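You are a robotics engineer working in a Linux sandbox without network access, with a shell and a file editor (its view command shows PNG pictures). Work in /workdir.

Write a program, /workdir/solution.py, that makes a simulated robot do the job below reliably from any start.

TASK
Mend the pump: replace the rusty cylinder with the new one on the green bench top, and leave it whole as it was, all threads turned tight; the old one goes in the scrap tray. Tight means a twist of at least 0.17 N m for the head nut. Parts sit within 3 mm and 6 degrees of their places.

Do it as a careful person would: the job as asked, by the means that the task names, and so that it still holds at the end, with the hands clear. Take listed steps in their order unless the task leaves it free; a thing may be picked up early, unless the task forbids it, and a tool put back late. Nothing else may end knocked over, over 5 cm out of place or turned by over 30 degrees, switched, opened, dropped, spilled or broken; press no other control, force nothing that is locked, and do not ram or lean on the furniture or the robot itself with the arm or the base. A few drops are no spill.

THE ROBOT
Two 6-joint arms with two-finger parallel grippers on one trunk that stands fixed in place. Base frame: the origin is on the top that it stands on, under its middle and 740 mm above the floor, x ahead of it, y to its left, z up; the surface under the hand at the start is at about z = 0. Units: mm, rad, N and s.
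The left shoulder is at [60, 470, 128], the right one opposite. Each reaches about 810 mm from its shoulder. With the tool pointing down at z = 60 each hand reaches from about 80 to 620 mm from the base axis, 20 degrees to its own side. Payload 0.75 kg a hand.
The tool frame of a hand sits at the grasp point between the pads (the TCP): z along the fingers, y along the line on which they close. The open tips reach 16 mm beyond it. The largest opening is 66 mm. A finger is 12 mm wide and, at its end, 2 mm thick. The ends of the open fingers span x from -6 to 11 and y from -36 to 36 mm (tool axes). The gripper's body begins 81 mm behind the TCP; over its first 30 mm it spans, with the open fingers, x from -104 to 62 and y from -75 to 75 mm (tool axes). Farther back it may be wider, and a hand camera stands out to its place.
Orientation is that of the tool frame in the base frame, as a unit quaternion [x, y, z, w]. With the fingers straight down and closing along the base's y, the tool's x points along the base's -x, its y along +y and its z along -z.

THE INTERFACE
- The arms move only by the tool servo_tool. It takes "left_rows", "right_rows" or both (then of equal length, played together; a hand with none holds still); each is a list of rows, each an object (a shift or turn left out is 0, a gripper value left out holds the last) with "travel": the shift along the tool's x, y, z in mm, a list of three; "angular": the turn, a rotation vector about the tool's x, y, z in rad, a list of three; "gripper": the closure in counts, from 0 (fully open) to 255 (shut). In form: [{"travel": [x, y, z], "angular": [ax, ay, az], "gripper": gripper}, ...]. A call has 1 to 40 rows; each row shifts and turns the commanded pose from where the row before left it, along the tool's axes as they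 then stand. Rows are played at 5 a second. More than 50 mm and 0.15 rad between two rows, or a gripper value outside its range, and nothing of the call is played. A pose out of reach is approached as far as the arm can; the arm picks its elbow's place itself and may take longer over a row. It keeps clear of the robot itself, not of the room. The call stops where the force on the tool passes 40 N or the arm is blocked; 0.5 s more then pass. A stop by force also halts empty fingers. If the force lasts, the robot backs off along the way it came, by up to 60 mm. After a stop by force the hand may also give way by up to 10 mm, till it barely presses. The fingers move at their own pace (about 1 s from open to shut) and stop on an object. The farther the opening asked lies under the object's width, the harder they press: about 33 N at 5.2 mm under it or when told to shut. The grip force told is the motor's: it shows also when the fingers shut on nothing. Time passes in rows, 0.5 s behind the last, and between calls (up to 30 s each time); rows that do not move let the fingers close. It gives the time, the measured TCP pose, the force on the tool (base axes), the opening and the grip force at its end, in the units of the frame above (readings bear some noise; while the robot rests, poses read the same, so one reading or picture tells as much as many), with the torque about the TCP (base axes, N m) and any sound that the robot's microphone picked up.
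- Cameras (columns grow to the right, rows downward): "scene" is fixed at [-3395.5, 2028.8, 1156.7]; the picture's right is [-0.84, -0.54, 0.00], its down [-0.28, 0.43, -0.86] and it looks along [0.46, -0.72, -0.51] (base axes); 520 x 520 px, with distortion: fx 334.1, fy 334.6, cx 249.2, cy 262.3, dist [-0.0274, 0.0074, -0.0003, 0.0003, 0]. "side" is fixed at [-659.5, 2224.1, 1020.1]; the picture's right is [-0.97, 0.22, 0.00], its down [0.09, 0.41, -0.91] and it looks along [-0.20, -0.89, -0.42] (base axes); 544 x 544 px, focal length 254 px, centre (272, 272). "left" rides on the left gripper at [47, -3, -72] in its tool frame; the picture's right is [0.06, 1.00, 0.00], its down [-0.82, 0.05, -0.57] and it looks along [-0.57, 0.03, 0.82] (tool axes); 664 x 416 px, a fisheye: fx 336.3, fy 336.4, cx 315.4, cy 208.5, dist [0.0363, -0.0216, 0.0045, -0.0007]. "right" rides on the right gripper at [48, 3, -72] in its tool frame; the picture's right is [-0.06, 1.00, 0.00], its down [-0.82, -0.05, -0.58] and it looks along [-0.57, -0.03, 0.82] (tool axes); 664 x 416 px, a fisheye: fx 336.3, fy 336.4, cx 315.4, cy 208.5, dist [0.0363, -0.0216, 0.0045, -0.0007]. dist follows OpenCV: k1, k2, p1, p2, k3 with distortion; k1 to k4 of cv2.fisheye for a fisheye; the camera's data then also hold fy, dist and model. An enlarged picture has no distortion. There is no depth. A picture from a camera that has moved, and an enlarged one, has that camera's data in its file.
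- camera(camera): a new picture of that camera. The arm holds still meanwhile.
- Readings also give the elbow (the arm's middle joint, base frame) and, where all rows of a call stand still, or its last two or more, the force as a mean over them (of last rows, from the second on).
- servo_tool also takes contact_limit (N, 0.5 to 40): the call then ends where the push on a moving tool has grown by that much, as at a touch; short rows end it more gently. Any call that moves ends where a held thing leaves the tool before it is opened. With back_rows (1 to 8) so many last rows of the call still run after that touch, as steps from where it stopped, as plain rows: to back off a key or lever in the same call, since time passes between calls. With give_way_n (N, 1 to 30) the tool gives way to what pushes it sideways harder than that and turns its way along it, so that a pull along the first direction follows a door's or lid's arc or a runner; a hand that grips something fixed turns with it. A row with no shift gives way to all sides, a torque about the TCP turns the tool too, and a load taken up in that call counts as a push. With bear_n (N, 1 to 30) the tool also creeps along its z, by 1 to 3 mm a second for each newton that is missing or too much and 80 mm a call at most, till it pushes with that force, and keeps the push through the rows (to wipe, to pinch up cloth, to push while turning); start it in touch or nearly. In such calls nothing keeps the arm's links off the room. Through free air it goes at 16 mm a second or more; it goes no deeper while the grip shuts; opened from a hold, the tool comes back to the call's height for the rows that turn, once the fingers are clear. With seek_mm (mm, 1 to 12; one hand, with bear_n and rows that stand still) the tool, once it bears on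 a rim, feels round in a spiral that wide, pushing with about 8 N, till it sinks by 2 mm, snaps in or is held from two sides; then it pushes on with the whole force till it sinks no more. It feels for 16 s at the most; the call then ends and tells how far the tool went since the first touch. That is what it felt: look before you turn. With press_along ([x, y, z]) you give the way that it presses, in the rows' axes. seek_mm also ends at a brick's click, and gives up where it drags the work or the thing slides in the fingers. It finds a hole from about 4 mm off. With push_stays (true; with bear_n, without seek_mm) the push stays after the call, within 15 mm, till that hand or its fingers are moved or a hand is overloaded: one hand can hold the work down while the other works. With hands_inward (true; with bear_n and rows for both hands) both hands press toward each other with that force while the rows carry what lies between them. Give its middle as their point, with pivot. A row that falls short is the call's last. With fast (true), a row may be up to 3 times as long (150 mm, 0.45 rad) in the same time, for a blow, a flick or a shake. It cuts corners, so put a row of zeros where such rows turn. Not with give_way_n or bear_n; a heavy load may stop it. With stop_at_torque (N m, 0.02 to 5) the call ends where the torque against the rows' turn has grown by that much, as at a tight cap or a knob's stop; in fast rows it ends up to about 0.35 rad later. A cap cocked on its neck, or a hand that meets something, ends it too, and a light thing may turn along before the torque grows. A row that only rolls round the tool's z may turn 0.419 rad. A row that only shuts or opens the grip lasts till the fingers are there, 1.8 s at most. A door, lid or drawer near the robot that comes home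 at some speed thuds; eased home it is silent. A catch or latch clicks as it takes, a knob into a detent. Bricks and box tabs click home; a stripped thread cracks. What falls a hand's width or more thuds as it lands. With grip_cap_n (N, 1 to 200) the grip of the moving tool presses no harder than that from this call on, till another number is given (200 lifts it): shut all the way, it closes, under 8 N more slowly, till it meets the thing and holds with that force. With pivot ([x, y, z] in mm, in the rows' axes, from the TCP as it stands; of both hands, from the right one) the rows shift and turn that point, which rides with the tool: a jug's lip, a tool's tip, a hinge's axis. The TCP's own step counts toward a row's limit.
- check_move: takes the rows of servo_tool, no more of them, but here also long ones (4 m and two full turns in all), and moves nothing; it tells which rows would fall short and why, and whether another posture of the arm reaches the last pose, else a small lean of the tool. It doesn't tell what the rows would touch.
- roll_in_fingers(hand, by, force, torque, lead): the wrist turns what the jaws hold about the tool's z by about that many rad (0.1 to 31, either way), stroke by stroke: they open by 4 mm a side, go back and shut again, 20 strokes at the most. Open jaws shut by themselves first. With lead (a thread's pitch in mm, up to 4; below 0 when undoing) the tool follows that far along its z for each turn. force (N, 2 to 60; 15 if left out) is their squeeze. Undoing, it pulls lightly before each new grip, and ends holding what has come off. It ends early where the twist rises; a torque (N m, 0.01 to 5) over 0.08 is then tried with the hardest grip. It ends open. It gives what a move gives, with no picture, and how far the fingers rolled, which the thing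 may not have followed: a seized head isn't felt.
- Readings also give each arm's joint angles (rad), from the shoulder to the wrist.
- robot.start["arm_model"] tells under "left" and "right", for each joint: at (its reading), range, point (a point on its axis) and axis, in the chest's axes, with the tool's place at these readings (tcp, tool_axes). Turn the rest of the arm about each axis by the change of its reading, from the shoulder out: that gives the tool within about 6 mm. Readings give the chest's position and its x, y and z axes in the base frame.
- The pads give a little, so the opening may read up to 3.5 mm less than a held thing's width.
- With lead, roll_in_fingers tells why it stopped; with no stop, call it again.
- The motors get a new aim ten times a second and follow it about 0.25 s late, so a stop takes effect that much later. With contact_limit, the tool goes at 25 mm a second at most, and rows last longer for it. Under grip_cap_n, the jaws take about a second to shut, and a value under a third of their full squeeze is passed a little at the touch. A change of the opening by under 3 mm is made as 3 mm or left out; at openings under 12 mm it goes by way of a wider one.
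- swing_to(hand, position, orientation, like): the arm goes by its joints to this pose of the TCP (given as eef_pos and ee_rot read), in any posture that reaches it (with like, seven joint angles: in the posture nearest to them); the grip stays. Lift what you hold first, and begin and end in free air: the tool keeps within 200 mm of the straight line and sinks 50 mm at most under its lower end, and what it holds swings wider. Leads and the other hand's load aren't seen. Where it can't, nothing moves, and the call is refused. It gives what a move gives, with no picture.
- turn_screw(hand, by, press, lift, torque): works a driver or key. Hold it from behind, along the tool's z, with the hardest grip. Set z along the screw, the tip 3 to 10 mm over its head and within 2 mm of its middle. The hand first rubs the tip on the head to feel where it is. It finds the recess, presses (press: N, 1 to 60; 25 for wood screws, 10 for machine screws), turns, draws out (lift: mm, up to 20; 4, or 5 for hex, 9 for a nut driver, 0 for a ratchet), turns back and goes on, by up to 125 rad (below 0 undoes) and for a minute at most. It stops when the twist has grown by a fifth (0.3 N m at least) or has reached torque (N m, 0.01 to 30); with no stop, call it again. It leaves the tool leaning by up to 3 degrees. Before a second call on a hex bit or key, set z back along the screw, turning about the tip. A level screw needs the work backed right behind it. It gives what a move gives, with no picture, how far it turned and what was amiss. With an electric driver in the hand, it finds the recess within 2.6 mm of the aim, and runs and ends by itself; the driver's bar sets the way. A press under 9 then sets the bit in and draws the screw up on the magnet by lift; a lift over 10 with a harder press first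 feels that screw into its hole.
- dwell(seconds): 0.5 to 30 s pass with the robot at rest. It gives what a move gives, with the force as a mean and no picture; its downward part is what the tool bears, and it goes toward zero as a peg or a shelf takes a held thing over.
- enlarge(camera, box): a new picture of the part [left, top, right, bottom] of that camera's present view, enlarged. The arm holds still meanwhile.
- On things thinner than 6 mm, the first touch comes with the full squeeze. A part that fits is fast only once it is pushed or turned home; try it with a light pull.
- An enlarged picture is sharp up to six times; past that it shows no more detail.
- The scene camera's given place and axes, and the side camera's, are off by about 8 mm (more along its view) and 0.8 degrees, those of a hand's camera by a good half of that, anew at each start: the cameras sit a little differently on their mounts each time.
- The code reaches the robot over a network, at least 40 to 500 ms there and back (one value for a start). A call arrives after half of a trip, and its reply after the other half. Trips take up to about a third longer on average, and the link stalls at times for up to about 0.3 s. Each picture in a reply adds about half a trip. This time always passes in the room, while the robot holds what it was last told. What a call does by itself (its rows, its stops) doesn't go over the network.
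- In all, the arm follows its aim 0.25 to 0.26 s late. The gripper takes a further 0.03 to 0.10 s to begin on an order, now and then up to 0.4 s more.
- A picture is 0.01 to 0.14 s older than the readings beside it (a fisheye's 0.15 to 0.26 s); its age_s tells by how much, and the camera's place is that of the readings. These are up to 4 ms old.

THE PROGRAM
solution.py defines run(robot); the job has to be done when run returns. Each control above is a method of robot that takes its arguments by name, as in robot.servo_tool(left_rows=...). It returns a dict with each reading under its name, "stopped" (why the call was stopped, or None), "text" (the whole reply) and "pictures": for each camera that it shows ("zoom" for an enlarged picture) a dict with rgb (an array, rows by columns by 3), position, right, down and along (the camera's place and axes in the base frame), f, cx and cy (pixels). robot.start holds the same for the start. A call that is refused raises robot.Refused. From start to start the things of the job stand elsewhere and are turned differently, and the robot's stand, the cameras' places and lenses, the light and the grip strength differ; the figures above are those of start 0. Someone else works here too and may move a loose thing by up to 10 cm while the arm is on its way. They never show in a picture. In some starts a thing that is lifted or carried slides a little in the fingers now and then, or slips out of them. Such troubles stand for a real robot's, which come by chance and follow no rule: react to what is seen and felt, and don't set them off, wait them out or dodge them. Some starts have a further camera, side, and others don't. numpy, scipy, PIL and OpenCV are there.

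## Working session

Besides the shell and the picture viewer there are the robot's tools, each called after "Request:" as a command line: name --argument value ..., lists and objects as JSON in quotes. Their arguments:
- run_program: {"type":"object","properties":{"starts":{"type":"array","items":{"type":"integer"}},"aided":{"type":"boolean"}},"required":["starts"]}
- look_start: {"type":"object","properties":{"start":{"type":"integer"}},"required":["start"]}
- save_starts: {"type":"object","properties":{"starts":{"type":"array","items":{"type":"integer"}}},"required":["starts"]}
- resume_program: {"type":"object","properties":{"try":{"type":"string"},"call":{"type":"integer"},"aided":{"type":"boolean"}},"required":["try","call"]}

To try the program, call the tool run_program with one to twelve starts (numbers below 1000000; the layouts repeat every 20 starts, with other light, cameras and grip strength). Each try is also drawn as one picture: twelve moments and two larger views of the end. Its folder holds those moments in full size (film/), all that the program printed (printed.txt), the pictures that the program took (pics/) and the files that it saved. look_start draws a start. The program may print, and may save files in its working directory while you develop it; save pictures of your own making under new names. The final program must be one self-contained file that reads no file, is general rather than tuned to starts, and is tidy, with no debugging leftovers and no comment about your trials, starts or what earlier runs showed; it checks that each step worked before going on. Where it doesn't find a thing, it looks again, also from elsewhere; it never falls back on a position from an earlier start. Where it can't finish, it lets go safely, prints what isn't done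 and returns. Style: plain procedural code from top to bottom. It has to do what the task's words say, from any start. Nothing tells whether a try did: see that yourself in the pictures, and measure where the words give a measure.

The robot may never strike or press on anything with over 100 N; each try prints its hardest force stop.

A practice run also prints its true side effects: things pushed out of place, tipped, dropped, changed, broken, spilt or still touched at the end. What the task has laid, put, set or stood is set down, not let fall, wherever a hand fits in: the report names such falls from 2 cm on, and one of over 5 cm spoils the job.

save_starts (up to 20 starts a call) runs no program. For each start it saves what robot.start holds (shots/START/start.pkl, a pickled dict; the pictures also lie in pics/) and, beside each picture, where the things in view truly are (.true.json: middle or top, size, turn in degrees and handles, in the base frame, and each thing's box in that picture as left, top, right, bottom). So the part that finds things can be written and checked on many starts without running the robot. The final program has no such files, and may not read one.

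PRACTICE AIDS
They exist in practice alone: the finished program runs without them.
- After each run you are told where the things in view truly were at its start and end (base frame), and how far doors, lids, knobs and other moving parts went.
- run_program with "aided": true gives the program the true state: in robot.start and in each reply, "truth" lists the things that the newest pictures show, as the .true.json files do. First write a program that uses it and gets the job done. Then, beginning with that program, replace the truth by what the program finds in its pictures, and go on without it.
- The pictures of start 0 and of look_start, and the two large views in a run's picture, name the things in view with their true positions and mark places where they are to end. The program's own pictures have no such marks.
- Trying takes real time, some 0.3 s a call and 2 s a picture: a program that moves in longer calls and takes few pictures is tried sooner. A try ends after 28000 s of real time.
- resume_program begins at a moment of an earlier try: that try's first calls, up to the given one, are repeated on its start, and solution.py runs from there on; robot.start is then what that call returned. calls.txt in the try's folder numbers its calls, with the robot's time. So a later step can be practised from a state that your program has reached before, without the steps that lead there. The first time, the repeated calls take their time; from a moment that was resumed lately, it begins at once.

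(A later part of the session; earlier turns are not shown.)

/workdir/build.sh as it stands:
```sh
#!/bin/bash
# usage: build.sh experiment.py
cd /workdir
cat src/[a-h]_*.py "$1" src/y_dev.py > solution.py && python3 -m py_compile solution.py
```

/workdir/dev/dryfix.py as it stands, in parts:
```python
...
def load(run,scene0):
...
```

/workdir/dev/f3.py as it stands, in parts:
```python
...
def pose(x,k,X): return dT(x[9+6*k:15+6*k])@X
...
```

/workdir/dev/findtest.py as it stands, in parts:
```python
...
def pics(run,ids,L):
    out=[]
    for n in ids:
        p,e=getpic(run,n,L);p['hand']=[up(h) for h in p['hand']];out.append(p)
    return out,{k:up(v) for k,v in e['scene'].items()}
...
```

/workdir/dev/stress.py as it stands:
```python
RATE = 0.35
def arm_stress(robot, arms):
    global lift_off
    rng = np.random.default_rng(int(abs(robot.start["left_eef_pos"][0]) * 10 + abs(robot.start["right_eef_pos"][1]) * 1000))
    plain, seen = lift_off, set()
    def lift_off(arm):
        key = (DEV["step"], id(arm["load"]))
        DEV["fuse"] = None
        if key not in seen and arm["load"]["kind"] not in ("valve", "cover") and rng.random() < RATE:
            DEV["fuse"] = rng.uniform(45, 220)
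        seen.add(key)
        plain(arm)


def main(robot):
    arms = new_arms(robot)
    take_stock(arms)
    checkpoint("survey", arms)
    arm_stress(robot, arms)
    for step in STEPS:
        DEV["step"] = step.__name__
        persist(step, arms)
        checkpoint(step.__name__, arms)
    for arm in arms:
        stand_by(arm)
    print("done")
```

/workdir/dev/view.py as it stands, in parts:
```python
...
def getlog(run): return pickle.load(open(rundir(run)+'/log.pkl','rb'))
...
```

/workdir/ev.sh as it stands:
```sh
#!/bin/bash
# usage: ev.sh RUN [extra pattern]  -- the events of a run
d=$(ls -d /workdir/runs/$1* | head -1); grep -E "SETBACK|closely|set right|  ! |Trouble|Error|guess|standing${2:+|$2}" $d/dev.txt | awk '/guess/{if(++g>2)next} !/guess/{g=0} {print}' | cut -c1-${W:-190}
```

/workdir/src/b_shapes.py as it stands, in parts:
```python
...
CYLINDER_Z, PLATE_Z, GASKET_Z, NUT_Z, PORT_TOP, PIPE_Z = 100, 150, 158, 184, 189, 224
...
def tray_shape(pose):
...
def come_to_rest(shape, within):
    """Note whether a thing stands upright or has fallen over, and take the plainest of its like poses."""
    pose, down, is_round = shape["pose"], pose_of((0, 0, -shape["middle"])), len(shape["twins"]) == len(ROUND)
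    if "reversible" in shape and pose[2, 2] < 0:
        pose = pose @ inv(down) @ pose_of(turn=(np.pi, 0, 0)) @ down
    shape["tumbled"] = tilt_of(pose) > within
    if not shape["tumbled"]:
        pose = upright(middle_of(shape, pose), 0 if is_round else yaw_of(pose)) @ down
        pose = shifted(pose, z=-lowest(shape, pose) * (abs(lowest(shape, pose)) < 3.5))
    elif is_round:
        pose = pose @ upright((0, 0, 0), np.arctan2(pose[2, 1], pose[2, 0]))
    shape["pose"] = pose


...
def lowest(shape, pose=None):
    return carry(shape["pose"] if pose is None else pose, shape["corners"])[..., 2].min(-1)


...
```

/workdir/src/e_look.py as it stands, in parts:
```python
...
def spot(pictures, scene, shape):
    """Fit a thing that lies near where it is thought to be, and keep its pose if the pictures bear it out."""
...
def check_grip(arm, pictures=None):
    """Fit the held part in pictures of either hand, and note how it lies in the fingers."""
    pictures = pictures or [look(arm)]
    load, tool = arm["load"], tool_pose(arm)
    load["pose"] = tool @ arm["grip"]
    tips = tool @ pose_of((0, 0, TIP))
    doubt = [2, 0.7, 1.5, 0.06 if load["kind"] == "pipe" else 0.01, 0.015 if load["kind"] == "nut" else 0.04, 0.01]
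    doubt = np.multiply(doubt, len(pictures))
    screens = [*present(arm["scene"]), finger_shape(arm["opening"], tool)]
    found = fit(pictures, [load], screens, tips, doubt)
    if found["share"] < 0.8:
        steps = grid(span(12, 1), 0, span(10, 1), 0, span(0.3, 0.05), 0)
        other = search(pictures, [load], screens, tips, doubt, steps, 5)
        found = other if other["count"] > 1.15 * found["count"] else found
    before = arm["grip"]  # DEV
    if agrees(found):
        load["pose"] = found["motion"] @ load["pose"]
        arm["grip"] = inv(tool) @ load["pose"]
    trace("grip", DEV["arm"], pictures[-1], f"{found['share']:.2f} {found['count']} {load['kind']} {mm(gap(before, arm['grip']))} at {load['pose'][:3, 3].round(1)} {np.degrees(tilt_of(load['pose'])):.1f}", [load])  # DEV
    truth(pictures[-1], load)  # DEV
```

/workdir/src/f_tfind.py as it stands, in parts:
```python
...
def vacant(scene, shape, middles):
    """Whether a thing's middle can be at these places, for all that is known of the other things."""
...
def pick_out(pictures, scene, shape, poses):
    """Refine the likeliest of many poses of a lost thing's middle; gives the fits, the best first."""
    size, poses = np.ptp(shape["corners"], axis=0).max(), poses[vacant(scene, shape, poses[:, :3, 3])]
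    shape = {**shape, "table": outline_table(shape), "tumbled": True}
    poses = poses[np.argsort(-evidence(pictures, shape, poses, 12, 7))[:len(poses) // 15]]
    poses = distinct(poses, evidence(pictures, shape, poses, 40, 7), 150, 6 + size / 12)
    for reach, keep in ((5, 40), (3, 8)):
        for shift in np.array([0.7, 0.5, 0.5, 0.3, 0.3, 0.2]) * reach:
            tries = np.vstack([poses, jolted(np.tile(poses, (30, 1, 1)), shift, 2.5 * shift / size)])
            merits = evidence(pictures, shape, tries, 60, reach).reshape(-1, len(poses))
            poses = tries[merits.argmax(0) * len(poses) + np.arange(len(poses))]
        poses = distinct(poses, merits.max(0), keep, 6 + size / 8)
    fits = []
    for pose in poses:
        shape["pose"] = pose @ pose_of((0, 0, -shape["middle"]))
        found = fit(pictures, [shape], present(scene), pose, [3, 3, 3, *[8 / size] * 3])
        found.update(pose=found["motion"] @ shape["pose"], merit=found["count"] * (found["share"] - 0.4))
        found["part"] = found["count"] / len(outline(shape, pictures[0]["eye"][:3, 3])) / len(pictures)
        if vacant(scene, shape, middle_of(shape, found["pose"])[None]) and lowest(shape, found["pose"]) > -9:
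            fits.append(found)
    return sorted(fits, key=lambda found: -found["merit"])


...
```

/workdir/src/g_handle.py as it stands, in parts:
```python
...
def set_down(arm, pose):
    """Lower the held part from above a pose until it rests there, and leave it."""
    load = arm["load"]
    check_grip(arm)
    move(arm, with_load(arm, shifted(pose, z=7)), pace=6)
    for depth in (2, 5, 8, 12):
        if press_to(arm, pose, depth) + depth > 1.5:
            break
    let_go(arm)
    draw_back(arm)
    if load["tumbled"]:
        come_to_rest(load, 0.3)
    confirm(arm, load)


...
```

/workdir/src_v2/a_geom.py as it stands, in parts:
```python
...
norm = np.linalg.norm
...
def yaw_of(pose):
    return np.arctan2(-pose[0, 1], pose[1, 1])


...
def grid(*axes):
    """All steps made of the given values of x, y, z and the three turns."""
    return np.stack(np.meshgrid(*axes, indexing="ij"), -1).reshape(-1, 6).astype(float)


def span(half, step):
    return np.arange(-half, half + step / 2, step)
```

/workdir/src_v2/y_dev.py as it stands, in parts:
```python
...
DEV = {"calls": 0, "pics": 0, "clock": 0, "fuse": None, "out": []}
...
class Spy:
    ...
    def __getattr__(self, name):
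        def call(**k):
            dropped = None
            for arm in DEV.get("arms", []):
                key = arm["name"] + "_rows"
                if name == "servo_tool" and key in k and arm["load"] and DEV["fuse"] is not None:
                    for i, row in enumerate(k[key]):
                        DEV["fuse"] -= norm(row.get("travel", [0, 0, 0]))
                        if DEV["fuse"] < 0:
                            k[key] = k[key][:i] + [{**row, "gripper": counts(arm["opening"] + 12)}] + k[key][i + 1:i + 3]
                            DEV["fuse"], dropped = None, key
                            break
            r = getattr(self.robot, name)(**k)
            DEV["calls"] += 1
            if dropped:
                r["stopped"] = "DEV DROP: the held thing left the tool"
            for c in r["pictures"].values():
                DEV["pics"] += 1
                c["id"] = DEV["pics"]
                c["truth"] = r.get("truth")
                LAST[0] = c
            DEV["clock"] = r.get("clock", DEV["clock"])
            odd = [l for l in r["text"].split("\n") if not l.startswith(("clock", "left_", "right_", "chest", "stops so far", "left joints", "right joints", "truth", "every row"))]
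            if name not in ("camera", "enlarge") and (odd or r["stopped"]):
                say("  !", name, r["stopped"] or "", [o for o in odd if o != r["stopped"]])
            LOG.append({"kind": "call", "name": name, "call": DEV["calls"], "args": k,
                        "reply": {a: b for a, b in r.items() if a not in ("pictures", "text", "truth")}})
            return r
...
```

```bash
cd /workdir && export OMP_NUM_THREADS=1 && python3 - <<'E'
def sub(p,a,b):
    s=open(p).read();assert s.count(a)==1,(p,a,s.count(a));open(p,'w').write(s.replace(a,b))
sub('src/b_shapes.py','''0 if is_round else yaw_of(pose)) @ down''','''0 if is_round else np.arctan2(pose[1, 0], pose[0, 0])) @ down''')
sub('src/g_handle.py','''        come_to_rest(load, 0.3)
''','''        come_to_rest(load, np.pi if load["kind"] == "pipe" and lowest(load) > CYLINDER_Z else 0.3)
''')
sub('src/f_tfind.py','''    size, poses = np.ptp(shape["corners"], axis=0).max(), poses[vacant(scene, shape, poses[:, :3, 3])]
''','''    size = np.ptp(shape["corners"], axis=0).max()
    poses = poses[vacant(scene, shape, poses[:, :3, 3]) & ((poses[:, 2, 2] > 0.98) | (shape["kind"] != "tray"))]
''')
E
./build.sh dev/stress.py && cd dev && cat > traychk.py <<'E'
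from findtest import *
for run in ('024_start41','023_start62','023_start64','023_start65','023_start66','023_start67','022_start60','022_start61','022_start74','022_start76'):
    L=getlog(run);ds=[d for d in L if d.get('pic') and d['kind']=='locate' and len(d['held'])>1 and d['held'][1]['kind']=='cylinder' and d['hand']=='left' and 'tray' in d['scene'] and S.norm((d['held'][1]['pose']-d['scene']['tray']['pose'])[:2,3])<15]
    out=[]
    for d in ds[:2]:
        P,scene=pics(run,[d['pic']],L);t=scene['tray']=S.tray_shape(scene['tray']['pose']);S.DEV['arm']={'name':'','mount':0,'opening':0,'joints':0,'scene':{}};S.DEV['out'].clear()
        S.spot(P,scene,t);out.append(f"z{d['held'][1]['pose'][2,3]:.0f} "+S.DEV['out'][-1][15:70])
    print(run,out)
E
python3 traychk.py
```

```text
024_start41 ['z96  0.99 71 tray [0.  0.5 0.7] [ 0.   0.  -0.2] at [ 87.7 ']
023_start62 []
023_start64 []
023_start65 []
023_start66 []
023_start67 []
022_start60 ['z56  0.98 65 tray [-0.4  0.   1.5] [ 0.  -0.   0.1] at [142', 'z56  0.95 63 tray [-0.4 -0.   1.6] [ 0.  -0.   0.1] at [142']
022_start61 ['z54  0.89 48 tray [4.8 2.7 0.9] [ 0.   0.  -4.1] at [ 87.3 ']
022_start74 ['z57  0.34 24 tray [0. 0. 0.] [0. 0. 0.] at [154.9 172.    0']
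022_start76 ['z56  0.90 93 tray [ 0.4 -0.1  1.4] [-0.   0.  -0.2] at [  6', 'z56  0.83 86 tray [-0.7  0.1  1.4] [-0.   0.1 -0.3] at [  5']
```

Request:
run_program --starts '[42,43]' --aided true

```text
start 42: the program ran to its end; ended at 1972 s after 958 calls; force stops 0; side effects: none; picture: runs/025_start42/film.png
truly, at the start (base frame, mm): cylinder middle [114.0, -326.0, 25.0], turned -97.0 degrees; valve plate middle [175.0, 25.0, 154.0], turned -90.0 degrees; head gasket middle [175.0, 25.0, 160.0], turned -90.0 degrees; head cover middle [175.0, 25.0, 176.0], turned -90.0 degrees; cylinder middle [175.0, -165.0, 125.0], turned -90.0 degrees; head gasket middle [175.0, -165.0, 160.0], turned -90.0 degrees; head cover middle [175.0, -165.0, 175.0], turned -90.0 degrees; copper pipe middle [175.0, -70.0, 203.0], turned -90.0 degrees; head nut middle [136.0, 25.0, 194.0], turned -90.0 degrees; head nut middle [214.0, 25.0, 194.0], turned -90.0 degrees; head nut middle [136.0, -165.0, 194.0], turned -90.0 degrees; head nut middle [214.0, -165.0, 194.0], turned -90.0 degrees; rusty cylinder middle [175.0, 25.0, 125.0], turned -90.0 degrees; pump scrap top [139.0, 223.0, 4.0], turned -111.0 degrees; leaflet middle [369.0, -326.0, 133.0], turned -96.0 degrees; chip shield middle [200.0, 640.0, 29.0], turned 0.0 degrees
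truly, at the end (base frame, mm): cylinder middle [175.0, 26.0, 125.0], turned -157.0 degrees; valve plate middle [175.0, 25.0, 154.0], turned -91.0 degrees; head gasket middle [175.0, 25.0, 160.0], turned 90.0 degrees; head cover middle [175.0, 26.0, 175.0], turned -90.0 degrees; cylinder middle [175.0, -165.0, 125.0], turned -90.0 degrees; valve plate middle [175.0, -165.0, 154.0], turned -90.0 degrees; head gasket middle [175.0, -165.0, 160.0], turned -90.0 degrees; head cover middle [175.0, -165.0, 175.0], turned -90.0 degrees; copper pipe middle [175.0, -70.0, 203.0], turned -90.0 degrees; head nut middle [136.0, 25.0, 194.0], turned -26.0 degrees; head nut middle [214.0, 25.0, 194.0], turned 166.0 degrees; head nut middle [136.0, -165.0, 194.0], turned -90.0 degrees; head nut middle [214.0, -165.0, 194.0], turned -90.0 degrees; rusty cylinder middle [139.0, 223.0, 29.0], turned 89.0 degrees; pump scrap top [139.0, 223.0, 4.0], turned -111.0 degrees; leaflet middle [369.0, -326.0, 133.0], turned -96.0 degrees
Setback: the nut slipped out of the fingers.
Setback: the cylinder slipped out of the fingers.
Setback: the cylinder is not where it was.
Setback: the gasket slipped out of the fingers.
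Setback: the cover is not where it was.
Setback: the nut slipped out of the fingers.
Setback: the nut slipped out of the fingers.
Setback: the pipe slipped out of the fingers.
done

start 43: the program ran to its end; ended at 1568 s after 795 calls; force stops 0; side effects: none; picture: runs/025_start43/film.png
truly, at the start (base frame, mm): cylinder middle [187.0, -297.0, 25.0], turned -50.0 degrees; valve plate middle [125.0, 75.0, 154.0], turned -90.0 degrees; head gasket middle [125.0, 75.0, 160.0], turned -90.0 degrees; head cover middle [125.0, 75.0, 176.0], turned -90.0 degrees; cylinder middle [125.0, -115.0, 125.0], turned -90.0 degrees; valve plate middle [125.0, -115.0, 154.0], turned -90.0 degrees; head gasket middle [125.0, -115.0, 160.0], turned -90.0 degrees; head cover middle [125.0, -115.0, 175.0], turned -90.0 degrees; copper pipe middle [125.0, -20.0, 203.0], turned -90.0 degrees; head nut middle [86.0, 75.0, 194.0], turned -90.0 degrees; head nut middle [164.0, 75.0, 194.0], turned -90.0 degrees; head nut middle [86.0, -115.0, 194.0], turned -90.0 degrees; head nut middle [164.0, -115.0, 194.0], turned -90.0 degrees; rusty cylinder middle [125.0, 75.0, 125.0], turned -90.0 degrees; pump scrap top [46.0, 237.0, 4.0], turned -54.0 degrees; leaflet middle [343.0, -218.0, 133.0], turned -91.0 degrees
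truly, at the end (base frame, mm): cylinder middle [125.0, 75.0, 125.0], turned -16.0 degrees; valve plate middle [125.0, 76.0, 154.0], turned -90.0 degrees; head gasket middle [125.0, 74.0, 160.0], turned -90.0 degrees; head cover middle [125.0, 76.0, 175.0], turned -90.0 degrees; cylinder middle [125.0, -115.0, 125.0], turned -90.0 degrees; valve plate middle [125.0, -115.0, 154.0], turned -90.0 degrees; head gasket middle [125.0, -115.0, 160.0], turned -90.0 degrees; head cover middle [125.0, -115.0, 175.0], turned -90.0 degrees; copper pipe middle [125.0, -20.0, 203.0], turned -90.0 degrees; head nut middle [86.0, 75.0, 194.0], turned 36.0 degrees; head nut middle [164.0, 75.0, 194.0], turned -99.0 degrees; head nut middle [86.0, -115.0, 194.0], turned -90.0 degrees; head nut middle [164.0, -115.0, 194.0], turned -90.0 degrees; rusty cylinder middle [45.0, 236.0, 29.0], turned -59.0 degrees; pump scrap top [46.0, 237.0, 4.0], turned -54.0 degrees; leaflet middle [343.0, -218.0, 133.0], turned -91.0 degrees
Setback: the nut slipped out of the fingers.
Setback: the gasket slipped out of the fingers.
Setback: the cylinder slipped out of the fingers.
Setback: the cover is not where it was.
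done
```

```bash
cd /workdir && W=150 ./ev.sh 025_start42 "truth.*/[1-9]" | head -70; echo; W=150 ./ev.sh 025_start43 | head -40
```

```text
[30 p14]   standing tray 0.84 694 [-36. 293.  12.] 0
[30 p14]   standing cylinder 0.72 322 [ -61. -256.   25.] 1
[86 p24]    truth head nut [158  99  46] -176/1; head nut [ 39  95 194] -90/0
[122 p29]   ! servo_tool DEV DROP: the held thing left the tool []
[122 p29] SETBACK strip_head the nut slipped out of the fingers
[135 p33]   guess nut 4 0.68 0.38 [ 39.  94. 204.] 6
[144 p36] closely nut 3 0.79 0.42 [ 39.  95. 205.] 6
[200 p46]    truth head gasket [113 264  38] -60/1; head cover [113 264  54] -60/1
[222 p51]    truth valve plate [-169  324   39] -90/1; outlet valve [-169  324   46] -90/1
[241 p54]   ! servo_tool DEV DROP: the held thing left the tool []
[241 p54] SETBACK scrap_cylinder the cylinder slipped out of the fingers
[254 p58]   guess cylinder 4 0.84 0.49 [  1.  98. 133.] 18
[263 p61] closely cylinder 3 0.83 0.48 [  1.  98. 133.] 17
[263 p61]    truth cylinder [ -61 -256   25] -97/0; rusty cylinder [  1  98 132] -87/17
[266 p61] set right cylinder left width 54.6 pick -12.0 set -15.0 tilt 17.0 to 0.0 [-155.  205.    0.] fails 0.0
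[279 p64]    truth cylinder [ -61 -256   25] -97/0; rusty cylinder [  1  95 223] -88/15
[282 p65]    truth cylinder [ -61 -256   25] -97/0; rusty cylinder [-153  201   47] 121/2
[288 p66] SETBACK scrap_cylinder the cylinder is not where it was
[303 p70]   guess cylinder 4 0.87 0.53 [-156.  200.   26.] 0
[312 p73] closely cylinder 3 0.84 0.52 [-156.  200.   25.] 0
[329 p78]    truth cylinder [ -61 -256   25] -97/0; rusty cylinder [-36 293 119] 89/1
[353 p83]    truth cylinder [  1  24 225] -157/2; rusty cylinder [-36 293  29] 89/0
[358 p85]    truth cylinder [  0  95 168] -157/1; rusty cylinder [-36 293  29] 89/0
[360 p86]    truth cylinder [  1  94 157] -157/1; rusty cylinder [-36 293  29] 89/0
[389 p92]    truth valve plate [  0  95 215] -90/1; outlet valve [  0  95 222] -90/1
[416 p98]   ! servo_tool DEV DROP: the held thing left the tool []
[416 p98] SETBACK build_head the gasket slipped out of the fingers
[429 p102]   guess cover 4 0.86 0.56 [114. 265.  15.] 0
[438 p105] closely cover 3 0.85 0.56 [114. 266.  15.] 0
[450 p109]   guess gasket 4 0.39 0.20 [-49. 249.  40.] 61
[450 p109]   guess gasket 4 0.37 0.18 [-17. 341.  36.] 61
[453 p109] set right cover left width 55.5 pick 0.0 set 0.0 tilt 0.0 to 0.0 [125. 415.  -4.] fails 0.0
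[468 p113]    truth head cover [125 414  52] -60/1
[487 p118]   guess gasket 4 0.82 0.57 [113. 267.   4.] 0
[496 p121] closely gasket 3 0.89 0.63 [113. 267.   2.] 0
[516 p126]    truth head gasket [  1  93 200] 90/1; head cover [203 405  14] -59/0
[521 p127]    truth head gasket [  0  95 190] 90/1; head cover [203 405  14] -59/0
[529 p129] SETBACK build_head the cover is not where it was
[542 p133]   guess cover 4 0.78 0.54 [202. 404.  12.] 0
[551 p136] closely cover 3 0.87 0.56 [202. 404.  11.] 0
[566 p139]    truth head cover [201 406  42] -59/1
[571 p141]    truth head cover [  1  95 206] -90/1
[593 p145]   ! servo_tool DEV DROP: the held thing left the tool []
[593 p145] SETBACK fit_nuts the nut slipped out of the fingers
[608 p149]   guess nut 4 0.82 0.42 [160.  98.  14.] 6
[617 p152] closely nut 3 0.77 0.40 [160.  98.  15.] 5
[726 p165]   ! servo_tool DEV DROP: the held thing left the tool []
[726 p165] SETBACK fit_nuts the nut slipped out of the fingers
[739 p169]   guess nut 4 0.85 0.45 [173. 159.  14.] 6
[748 p172] closely nut 3 0.74 0.39 [173. 160.  13.] 5
[765 p176]    truth head nut [-39  95 194] -26/0; head nut [ 39  93 223] -136/1
[772 p178]    truth head nut [-39  95 194] -26/0; head nut [ 39  95 202] -133/3
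[878 p189]   ! servo_tool DEV DROP: the held thing left the tool []
[878 p189] SETBACK fit_pipe the pipe slipped out of the fingers
[891 p193]   guess pipe 4 0.63 0.51 [  1. -95. 210.] 0
[900 p196] closely pipe 3 0.71 0.57 [  0. -95. 210.] 0
[900 p196]    truth copper pipe [  0 -95 189] -180/1
[922 p201]    truth copper pipe [  0  -1 235] -90/1
[933 p205]    truth copper pipe [  0   0 209] -90/2
[938 p207]    truth copper pipe [  1   1 232] -90/1
[942 p209]    truth copper pipe [ -1   1 220] -90/1

[1 p0]   ! servo_tool  ['head pan, tilt: [0.07, 1.201]']
[2 p0]   ! servo_tool  ['head pan, tilt: [0.07, 1.201]']
[3 p0]   ! servo_tool  ['head pan, tilt: [0.07, 1.201]']
[5 p1]   ! servo_tool  ['head pan, tilt: [0.07, 1.201]']
[7 p2]   ! servo_tool  ['head pan, tilt: [0.07, 1.201]']
[9 p3]   ! servo_tool  ['head pan, tilt: [0.07, 1.201]']
[11 p4]   ! servo_tool  ['head pan, tilt: [0.07, 1.201]']
[13 p5]   ! servo_tool  ['head pan, tilt: [0.07, 1.201]']
[15 p6]   ! servo_tool  ['head pan, tilt: [0.07, 1.201]']
[17 p7]   ! servo_tool  ['head pan, tilt: [0.07, 1.201]']
[19 p8]   ! servo_tool  ['head pan, tilt: [0.07, 1.201]']
[21 p9]   ! servo_tool  ['head pan, tilt: [0.07, 1.201]']
[23 p10]   ! servo_tool  ['head pan, tilt: [0.07, 1.201]']
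[25 p11]   ! servo_tool  ['head pan, tilt: [0.07, 1.201]']
[27 p12]   ! servo_tool  ['head pan, tilt: [0.07, 1.201]']
[29 p13]   ! servo_tool  ['head pan, tilt: [0.07, 1.201]']
[30 p14]   standing tray 0.69 467 [-79. 257.  11.] 1
[30 p14]   standing cylinder 0.64 482 [  62. -277.   26.] 1
[31 p14]   ! servo_tool  ['head pan, tilt: [0.07, 1.201]']
[33 p15]   ! servo_tool  ['head pan, tilt: [0.07, 1.201]']
[35 p16]   ! servo_tool  ['head pan, tilt: [0.07, 1.201]']
[36 p16]   ! servo_tool  ['head pan, tilt: [0.07, 1.201]']
[37 p16]   ! servo_tool  ['head pan, tilt: [0.07, 1.201]']
[38 p16]   ! servo_tool  ['head pan, tilt: [0.07, 1.201]']
[39 p16]   ! servo_tool  ['head pan, tilt: [0.07, 1.201]']
[41 p17]   ! servo_tool  ['head pan, tilt: [0.07, 1.201]']
[42 p17]   ! servo_tool  ['head pan, tilt: [0.07, 1.201]']
[44 p18]   ! servo_tool  ['head pan, tilt: [0.07, 1.201]']
[45 p18]   ! servo_tool  ['head pan, tilt: [0.07, 1.201]']
[46 p18]   ! servo_tool  ['head pan, tilt: [0.07, 1.201]']
[47 p18]   ! servo_tool  ['head pan, tilt: [0.07, 1.201]']
[48 p18]   ! servo_tool  ['head pan, tilt: [0.07, 1.201]']
[51 p19]   ! servo_tool  ['head pan, tilt: [0.07, 1.201]']
[52 p19]   ! servo_tool  ['head pan, tilt: [0.07, 1.201]']
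[54 p20]   ! servo_tool  ['head pan, tilt: [0.07, 1.201]']
[56 p21]   ! servo_tool  ['head pan, tilt: [0.07, 1.201]']
[57 p21]   ! servo_tool  ['head pan, tilt: [0.07, 1.201]']
[58 p21]   ! servo_tool  ['head pan, tilt: [0.07, 1.201]']
[59 p21]   ! servo_tool  ['head pan, tilt: [0.07, 1.201]']
[60 p21]   ! servo_tool  ['head pan, tilt: [0.07, 1.201]']
```

```bash
cd /workdir && grep -l "head pan" runs/*/dev.txt | tr '\n' ' '; echo; sed -i 's/"truth", "every row"/"truth", "every row", "head pan"/' src/y_dev.py; sed -i 's/| awk/| grep -v "head pan" | awk/' ev.sh; W=150 ./ev.sh 025_start43 | head -40; python3 - <<'E'
import pickle,glob
for k in range(20):
    s=pickle.load(open(f'/workdir/shots/{k}/start.pkl','rb'))
    print(k,list(s['pictures']),[x for x in s if 'head' in x],s['chest position'],end=' ; ' if k%2==0 else '\n')
E
```

```text
runs/023_start63/dev.txt runs/025_start43/dev.txt 
[30 p14]   standing tray 0.69 467 [-79. 257.  11.] 1
[30 p14]   standing cylinder 0.64 482 [  62. -277.   26.] 1
[118 p29] SETBACK strip_head the nut slipped out of the fingers
[131 p33]   guess nut 4 0.73 0.46 [ 30. 200.   6.] 178
[140 p36] closely nut 3 0.76 0.47 [ 30. 199.   5.] 179
[156 p39] SETBACK strip_head the gasket slipped out of the fingers
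[169 p43]   guess cover 4 0.58 0.27 [  0.  94. 146.] 2
[178 p46] closely cover 3 0.57 0.20 [ -0.  95. 147.] 180
[178 p46]   guess cover 4 0.63 0.20 [  0.  94. 146.] 178
[190 p50]   guess cover 4 0.69 0.31 [ 98. 487.  29.] 90
[201 p53] closely cover 3 0.76 0.46 [ 98. 487.  28.] 90
[213 p57]   guess gasket 4 0.90 0.63 [157. 196.   3.] 0
[222 p60] closely gasket 3 0.78 0.53 [157. 197.   2.] 0
[256 p67] SETBACK scrap_cylinder the cylinder slipped out of the fingers
[269 p71]   guess cylinder 4 0.83 0.48 [  0.  96. 126.] 0
[278 p74] closely cylinder 3 0.85 0.41 [  0.  96. 126.] 0
[399 p103] set right cover left width 21.5 pick 0.0 set -43.0 tilt 90.0 to 47.0 [195. 395.  22.] fails 0.0
[420 p108] SETBACK build_head the cover is not where it was
[433 p112]   guess cover 4 0.81 0.56 [195. 396.  11.] 0
[442 p115] closely cover 3 0.80 0.55 [195. 397.  11.] 0
[561 p133] set right nut left width 22.6 pick -45.0 set -60.0 tilt 179.0 to 75.0 [ 57. 278.   9.] fails 0.0
[586 p138] set right nut left width 22.6 pick -25.0 set -45.0 tilt 70.0 to 0.0 [ 95. 220.   0.] fails 0.0
[608 p143] set right nut left width 22.6 pick -8.0 set -8.0 tilt 0.0 to 0.0 [155. 220.   0.] fails 0.0
0 ['scene', 'right', 'left', 'side'] [] [-0.2, -0.1, 128.0] ; 1 ['scene', 'right', 'left', 'side'] [] [0.1, -0.0, 128.0]
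2 ['scene', 'right', 'left', 'side'] [] [0.1, -0.2, 128.0] ; 3 ['scene', 'right', 'left', 'side'] [] [-0.0, -0.1, 127.9]
4 ['scene', 'right', 'left', 'side'] [] [0.0, 0.1, 128.1] ; 5 ['scene', 'right', 'left', 'side'] [] [0.0, 0.0, 128.0]
6 ['scene', 'right', 'left', 'side'] [] [-0.0, -0.1, 128.0] ; 7 ['scene', 'right', 'left', 'side'] [] [-0.3, -0.1, 128.0]
8 ['scene', 'right', 'left', 'side'] [] [-0.1, 0.0, 128.0] ; 9 ['scene', 'right', 'left', 'side'] [] [0.2, 0.1, 128.0]
10 ['scene', 'right', 'left', 'side'] [] [-0.1, -0.0, 128.2] ; 11 ['scene', 'right', 'left', 'side'] [] [-0.2, -0.1, 128.0]
12 ['scene', 'right', 'left', 'side'] ['head pan, tilt'] [0.0, 0.1, 127.9] ; 13 ['scene', 'right', 'left', 'side'] [] [0.1, -0.0, 128.1]
14 ['scene', 'right', 'left', 'side'] [] [0.0, -0.0, 128.0] ; 15 ['scene', 'right', 'left', 'side'] [] [0.1, -0.2, 128.3]
16 ['scene', 'right', 'left', 'side'] [] [-0.1, 0.1, 127.9] ; 17 ['scene', 'right', 'left', 'side'] [] [-0.1, -0.3, 128.1]
18 ['scene', 'right', 'left', 'side'] [] [-0.0, -0.0, 128.0] ; 19 ['scene', 'right', 'left', 'side'] [] [0.1, 0.1, 127.8]
```

View /workdir/runs/025_start43/film.png

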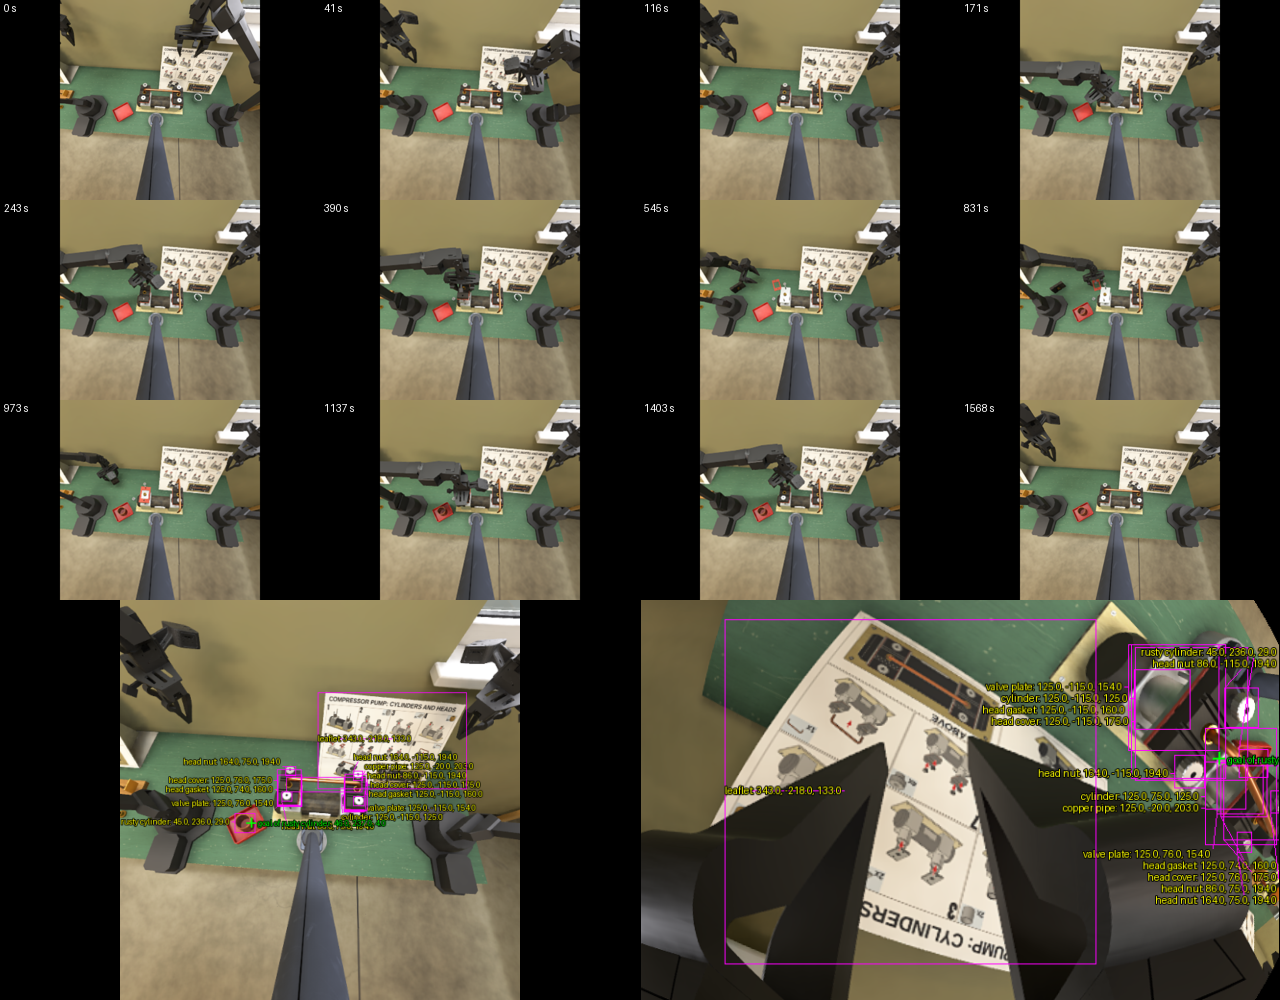

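```bash
cd /workdir && export OMP_NUM_THREADS=1 && awk '/^\[26[4-9] |^\[2[78][0-9] /' runs/025_start42/dev.txt | cut -c1-170; echo; awk '/^\[40[0-9] |^\[41[0-9] |^\[420 /' runs/025_start43/dev.txt | grep -v "head pan" | cut -c1-170; python3 dev/view.py 025_start42 a.png 2 1 64-66 
```

```text
[266 p61] set right cylinder left width 54.6 pick -12.0 set -15.0 tilt 17.0 to 0.0 [-155.  205.    0.] fails 0.0
[268 p62]    spot left 0.81 105 cylinder [-0.2  0.4 -0.5] [ 0.8  0.2 -0.1] at [ -1.2  91.4 108.6]
[270 p63]    spot left 0.84 98 cylinder [ 0.7 -0.6  0.4] [-0.9 -0.9  0.2] at [ -0.5  90.8 109. ]
[275 p63] close in cylinder [-0.5  0.4 -1.4] [ 0.1  0.1 -0.1]
[276 p63] grab cylinder 54.5
[279 p64]    grip left 0.41 60 cylinder [0. 0. 0.] [0. 0. 0.] at [ -0.7  91.6 213.2] 16.3
[279 p64]    truth cylinder [ -61 -256   25] -97/0; rusty cylinder [  1  95 223] -88/15
[282 p65]    grip left 0.43 54 cylinder [0. 0. 0.] [0. 0. 0.] at [-152.6  202.2   36.3] 1.1
[282 p65]    truth cylinder [ -61 -256   25] -97/0; rusty cylinder [-153  201   47] 121/2
[284 p65]    press [-1.4 -6.4  9. ] [-2.2  0.6  1. ] F [1.3, -0.3, 16.3] slack [ -2  27   6  -8   8 -14] open 54.1
[288 p66]    spot left 0.42 45 cylinder [0. 0. 0.] [0. 0. 0.] at [-156.   199.4    8.7]
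[288 p66] SETBACK scrap_cylinder the cylinder is not where it was
[288 p66] CHECKPOINT call288

[401 p104]    locate left 0.00 0 [0. 0. 0.] [0. 0. 0.]
[401 p104]    spot left 0.84 37 cover [-0.7  0.7  1. ] [ 0.9  0.2 -0. ] at [107.8 498.4  28.9]
[403 p105]    locate left 0.00 0 [0. 0. 0.] [0. 0. 0.]
[403 p105]    spot left 0.88 43 cover [ 0.1 -0.2 -1. ] [ 0.3 -0.3  0.1] at [107.9 498.2  27.9]
[406 p105] close in cover [-0.4 -0.3 -0.5] [-0.1 -0.1 -0.1]
[407 p105] grab cover 21.8
[410 p106]    locate left 0.00 0 [0. 0. 0.] [0. 0. 0.]
[410 p106]    grip left 0.89 41 cover [-0.5  0.3  0.1] [ 0.2 -0.8  0.2] at [108.  496.8  57.6] 90.4
[410 p106]    truth head cover [ 95 484  58] 80/90
[412 p107]    locate left 0.00 0 [0. 0. 0.] [0. 0. 0.]
[412 p107]    grip left 0.83 40 cover [-0.1 -0.   0.1] [0.1 0.1 0.1] at [195.  395.   58.5] 47.0
[412 p107]    truth head cover [201 384  71] 132/46
[414 p107]    press [ 0.7  0.2 -1.1] [-0.1 -0.2  0.1] F [-1.9, -2.2, 0.0] slack [ 1  2  1 -3 -1  1] open 21.8
[415 p107]    press [ 1.1  0.4 -4.1] [-0.6  0.5  1.3] F [-1.7, 0.1, -0.1] slack [ -1   3   0  -7   3 -23] open 21.8
[416 p107]    press [ 1.5 -0.4 -6.2] [-1.2  0.8  1.6] F [-2.7, -1.8, -0.1] slack [ -1   3   3  -4  -2 -38] open 21.8
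[420 p108]    locate left 0.00 0 [0. 0. 0.] [0. 0. 0.]
[420 p108]    spot left 0.12 13 cover [0. 0. 0.] [0. 0. 0.] at [196.6 394.2  17.5]
[420 p108] SETBACK build_head the cover is not where it was
[420 p108] CHECKPOINT call420
```

View /workdir/v/a.png

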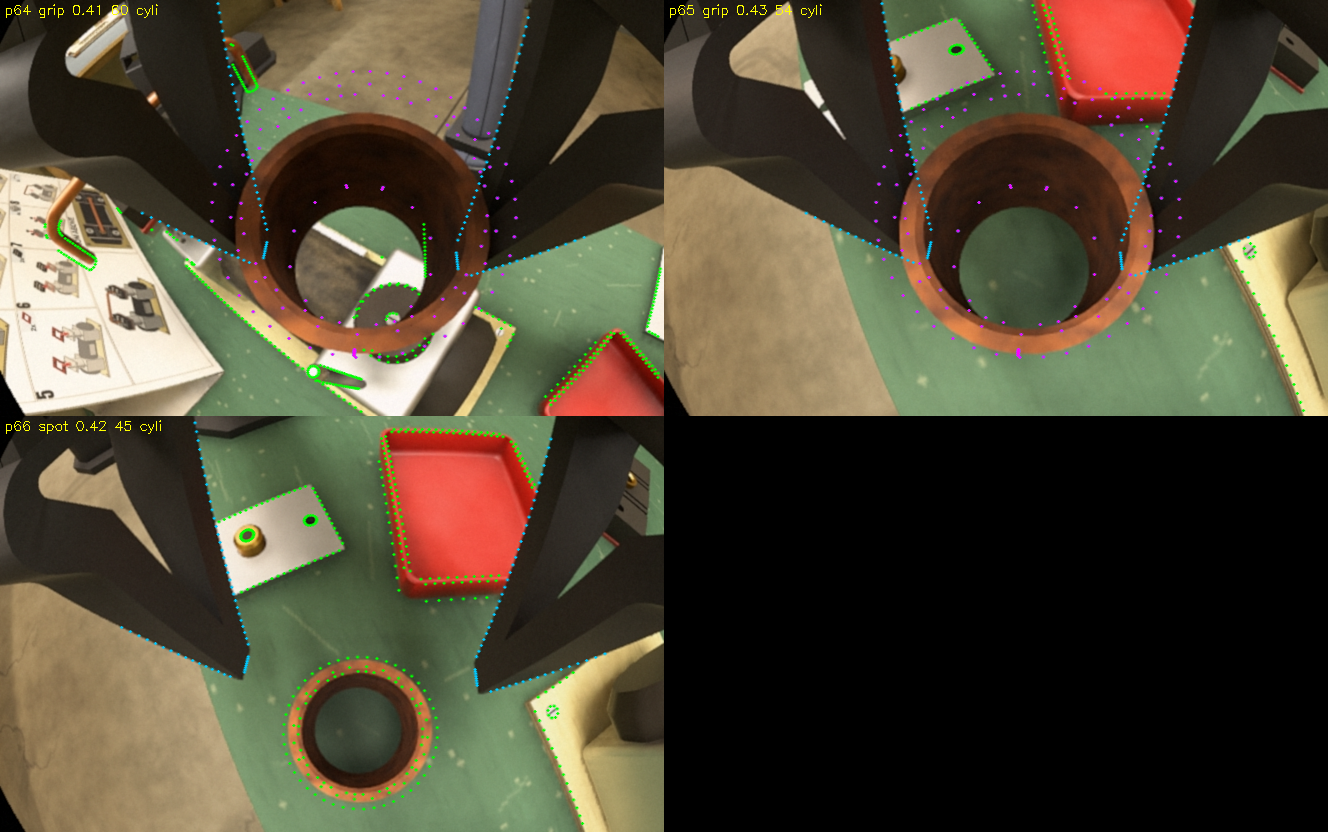

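```bash
cd /workdir && cat > dev/sub.py <<'E'
def sub(p,a,b):
    p='/workdir/src/'+p;s=open(p).read();assert s.count(a)==1,(p,a,s.count(a));open(p,'w').write(s.replace(a,b))
E
cd dev && python3 - <<'E'
from sub import sub
sub('e_look.py','grid(span(12, 1), 0, span(10, 1), 0, span(0.3, 0.05), 0)','grid(span(14, 1), 0, span(15, 1) + 5, 0, span(0.35, 0.05), 0)')
E
cd .. && ./build.sh dev/stress.py
```

```text
(no output)
```

Request:
run_program --starts '[44,45,46,47,48,49]' --aided true

```text
start 44: the program ran to its end; ended at 1405 s after 659 calls; force stops 0; side effects: none; picture: runs/026_start44/film.png
truly, at the start (base frame, mm): cylinder middle [164.0, -298.0, 25.0], turned 40.0 degrees; valve plate middle [125.0, 75.0, 154.0], turned -90.0 degrees; head gasket middle [125.0, 75.0, 160.0], turned -90.0 degrees; head cover middle [125.0, 75.0, 176.0], turned -90.0 degrees; cylinder middle [125.0, -115.0, 125.0], turned -90.0 degrees; valve plate middle [125.0, -115.0, 154.0], turned -90.0 degrees; head gasket middle [125.0, -115.0, 160.0], turned -90.0 degrees; head cover middle [125.0, -115.0, 175.0], turned -90.0 degrees; copper pipe middle [125.0, -20.0, 203.0], turned -90.0 degrees; head nut middle [164.0, 75.0, 194.0], turned -90.0 degrees; head nut middle [86.0, -115.0, 194.0], turned -90.0 degrees; head nut middle [164.0, -115.0, 194.0], turned -90.0 degrees; rusty cylinder middle [125.0, 75.0, 125.0], turned -90.0 degrees; pump scrap top [111.0, 282.0, 4.0], turned -121.0 degrees; leaflet middle [321.0, -326.0, 133.0], turned -91.0 degrees; scrap tray middle [111.0, 282.0, 13.0], turned -121.0 degrees
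truly, at the end (base frame, mm): cylinder middle [125.0, 75.0, 125.0], turned 9.0 degrees; valve plate middle [125.0, 75.0, 154.0], turned -90.0 degrees; head gasket middle [125.0, 75.0, 160.0], turned -90.0 degrees; head cover middle [125.0, 75.0, 175.0], turned -90.0 degrees; cylinder middle [125.0, -115.0, 125.0], turned -90.0 degrees; valve plate middle [125.0, -115.0, 154.0], turned -90.0 degrees; head gasket middle [125.0, -115.0, 160.0], turned -90.0 degrees; head cover middle [125.0, -115.0, 175.0], turned -90.0 degrees; copper pipe middle [125.0, -20.0, 203.0], turned -90.0 degrees; head nut middle [86.0, 75.0, 194.0], turned -151.0 degrees; head nut middle [164.0, 75.0, 194.0], turned -1.0 degrees; head nut middle [86.0, -115.0, 194.0], turned -90.0 degrees; head nut middle [164.0, -115.0, 194.0], turned -90.0 degrees; rusty cylinder middle [113.0, 281.0, 29.0], turned -101.0 degrees; pump scrap top [111.0, 282.0, 4.0], turned -121.0 degrees; leaflet middle [321.0, -326.0, 133.0], turned -91.0 degrees
Setback: the cylinder slipped out of the fingers.
Setback: the cylinder slipped out of the fingers.
Setback: the nut slipped out of the fingers.
done

start 45: the program ran to its end; ended at 781 s after 288 calls; force stops 0; side effects: none; picture: runs/026_start45/film.png
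truly, at the start (base frame, mm): cylinder middle [91.0, -277.0, 25.0], turned 2.0 degrees; valve plate middle [125.0, 125.0, 154.0], turned -90.0 degrees; head gasket middle [125.0, 125.0, 160.0], turned -90.0 degrees; head cover middle [125.0, 125.0, 176.0], turned -90.0 degrees; cylinder middle [125.0, -65.0, 125.0], turned -90.0 degrees; valve plate middle [125.0, -65.0, 154.0], turned -90.0 degrees; head gasket middle [125.0, -65.0, 160.0], turned -90.0 degrees; head cover middle [125.0, -65.0, 175.0], turned -90.0 degrees; copper pipe middle [125.0, 30.0, 203.0], turned -90.0 degrees; head nut middle [164.0, 125.0, 194.0], turned -90.0 degrees; head nut middle [164.0, -65.0, 194.0], turned -90.0 degrees; rusty cylinder middle [125.0, 125.0, 125.0], turned -90.0 degrees; pump scrap top [273.0, 291.0, 4.0], turned -56.0 degrees; leaflet middle [316.0, -221.0, 133.0], turned -86.0 degrees; scrap tray middle [273.0, 291.0, 13.0], turned -56.0 degrees
truly, at the end (base frame, mm): cylinder middle [91.0, -277.0, 25.0], turned 2.0 degrees; valve plate middle [125.0, 125.0, 154.0], turned -89.0 degrees; head gasket middle [168.0, 112.0, 157.0], turned -86.0 degrees; head cover middle [164.0, 106.0, 187.0], turned -69.0 degrees; cylinder middle [125.0, -65.0, 125.0], turned -90.0 degrees; valve plate middle [125.0, -65.0, 154.0], turned -90.0 degrees; head gasket middle [125.0, -65.0, 160.0], turned -90.0 degrees; head cover middle [125.0, -65.0, 175.0], turned -90.0 degrees; copper pipe middle [125.0, -66.0, 189.0], turned 180.0 degrees; head nut middle [-45.0, 204.0, 10.0], turned 64.0 degrees; head nut middle [232.0, 108.0, 11.0], turned 167.0 degrees; head nut middle [86.0, -65.0, 194.0], turned -90.0 degrees; head nut middle [164.0, -65.0, 194.0], turned -90.0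 degrees; rusty cylinder middle [125.0, 125.0, 125.0], turned -90.0 degrees; pump scrap top [273.0, 291.0, 4.0], turned -56.0 degrees; scrap tray middle [273.0, 291.0, 13.0], turned -56.0 degrees
Setback: the nut slipped out of the fingers.
Setback: the gasket slipped out of the fingers.
EXC Trouble('the cover lies where no hand gets at it')

start 46: the program ran to its end; ended at 1039 s after 438 calls; force stops 9, the hardest at 54 N; side effects: none; picture: runs/026_start46/film.png
truly, at the start (base frame, mm): cylinder middle [211.0, -227.0, 25.0], turned 131.0 degrees; head gasket middle [175.0, 125.0, 160.0], turned -90.0 degrees; head cover middle [175.0, 125.0, 176.0], turned -90.0 degrees; cylinder middle [175.0, -65.0, 125.0], turned -90.0 degrees; valve plate middle [175.0, -65.0, 154.0], turned -90.0 degrees; head gasket middle [175.0, -65.0, 160.0], turned -90.0 degrees; head cover middle [175.0, -65.0, 175.0], turned -90.0 degrees; copper pipe middle [175.0, 30.0, 203.0], turned -90.0 degrees; head nut middle [136.0, 125.0, 194.0], turned -90.0 degrees; head nut middle [214.0, 125.0, 194.0], turned -90.0 degrees; head nut middle [136.0, -65.0, 194.0], turned -90.0 degrees; head nut middle [214.0, -65.0, 194.0], turned -90.0 degrees; rusty cylinder middle [175.0, 125.0, 125.0], turned -90.0 degrees; pump scrap top [355.0, 140.0, 4.0], turned 113.0 degrees; leaflet middle [370.0, -303.0, 133.0], turned -92.0 degrees; scrap tray middle [355.0, 140.0, 13.0], turned 113.0 degrees
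truly, at the end (base frame, mm): cylinder middle [175.0, 126.0, 125.0], turned 137.0 degrees; valve plate middle [391.0, 544.0, 4.0], turned -118.0 degrees; outlet valve middle [376.0, 230.0, 7.0], turned 41.0 degrees; head cover middle [325.0, 421.0, 14.0], turned -13.0 degrees; cylinder middle [175.0, -65.0, 125.0], turned -90.0 degrees; valve plate middle [175.0, -65.0, 154.0], turned -90.0 degrees; head gasket middle [175.0, -65.0, 160.0], turned -90.0 degrees; head cover middle [175.0, -65.0, 175.0], turned -90.0 degrees; copper pipe middle [174.0, -65.0, 189.0], turned -180.0 degrees; head nut middle [6.0, 206.0, 10.0], turned 63.0 degrees; head nut middle [136.0, -65.0, 194.0], turned -90.0 degrees; rusty cylinder middle [355.0, 139.0, 29.0], turned -90.0 degrees; pump scrap top [355.0, 140.0, 4.0], turned 113.0 degrees; leaflet middle [370.0, -303.0, 133.0], turned -92.0 degrees; chip shield middle [200.0, 740.0, 29.0], turned 0.0 degrees; collet block middle [200.0, 790.0, 9.0], turned -90.0 degrees
Setback: the gasket slipped out of the fingers.
Setback: the plate slipped out of the fingers.
Setback: the cylinder slipped out of the fingers.
Setback: the plate is not where it was.
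Setback: stopped in row 11 (left hand): the force on the tool passed its limit at 53 N (the readings are from after the stop); the commanded pose is now the measured one.
Setback: stopped in row 11 (left hand): the force on the tool passed its limit at 52 N (the readings are from after the stop); the commanded pose is now the measured one.
Setback: stopped in row 11 (left hand): the force on the tool passed its limit at 53 N (the readings are from after the stop); the commanded pose is now the measured one.
Setback: stopped in row 11 (left hand): the force on the tool passed its limit at 52 N (the readings are from after the stop); the commanded pose is now the measured one.
Setback: stopped in row 10 (left hand): the force on the tool passed its limit at 49 N (the readings are from after the stop); the commanded pose is now the measured one.
Setback: stopped in row 10 (left hand): the force on the tool passed its limit at 46 N (the readings are from after the stop); the commanded pose is now the measured one.
Setback: stopped in row 11 (left hand): the force on the tool passed its limit at 46 N (the readings are from after the stop); the commanded pose is now the measured one.
Setback: stopped in row 10 (left hand): the force on the tool passed its limit at 54 N (the readings are from after the stop); the commanded pose is now the measured one.
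Setback: stopped in row 11 (left hand): the force on the tool passed its limit at 46 N (the readings are from after the stop); the commanded pose is now the measured one.
EXC Trouble('there were too many setbacks')

start 47: the simulator could not run this start; take another

start 48: the simulator could not run this start; take another

start 49: the simulator could not run this start; take another
```

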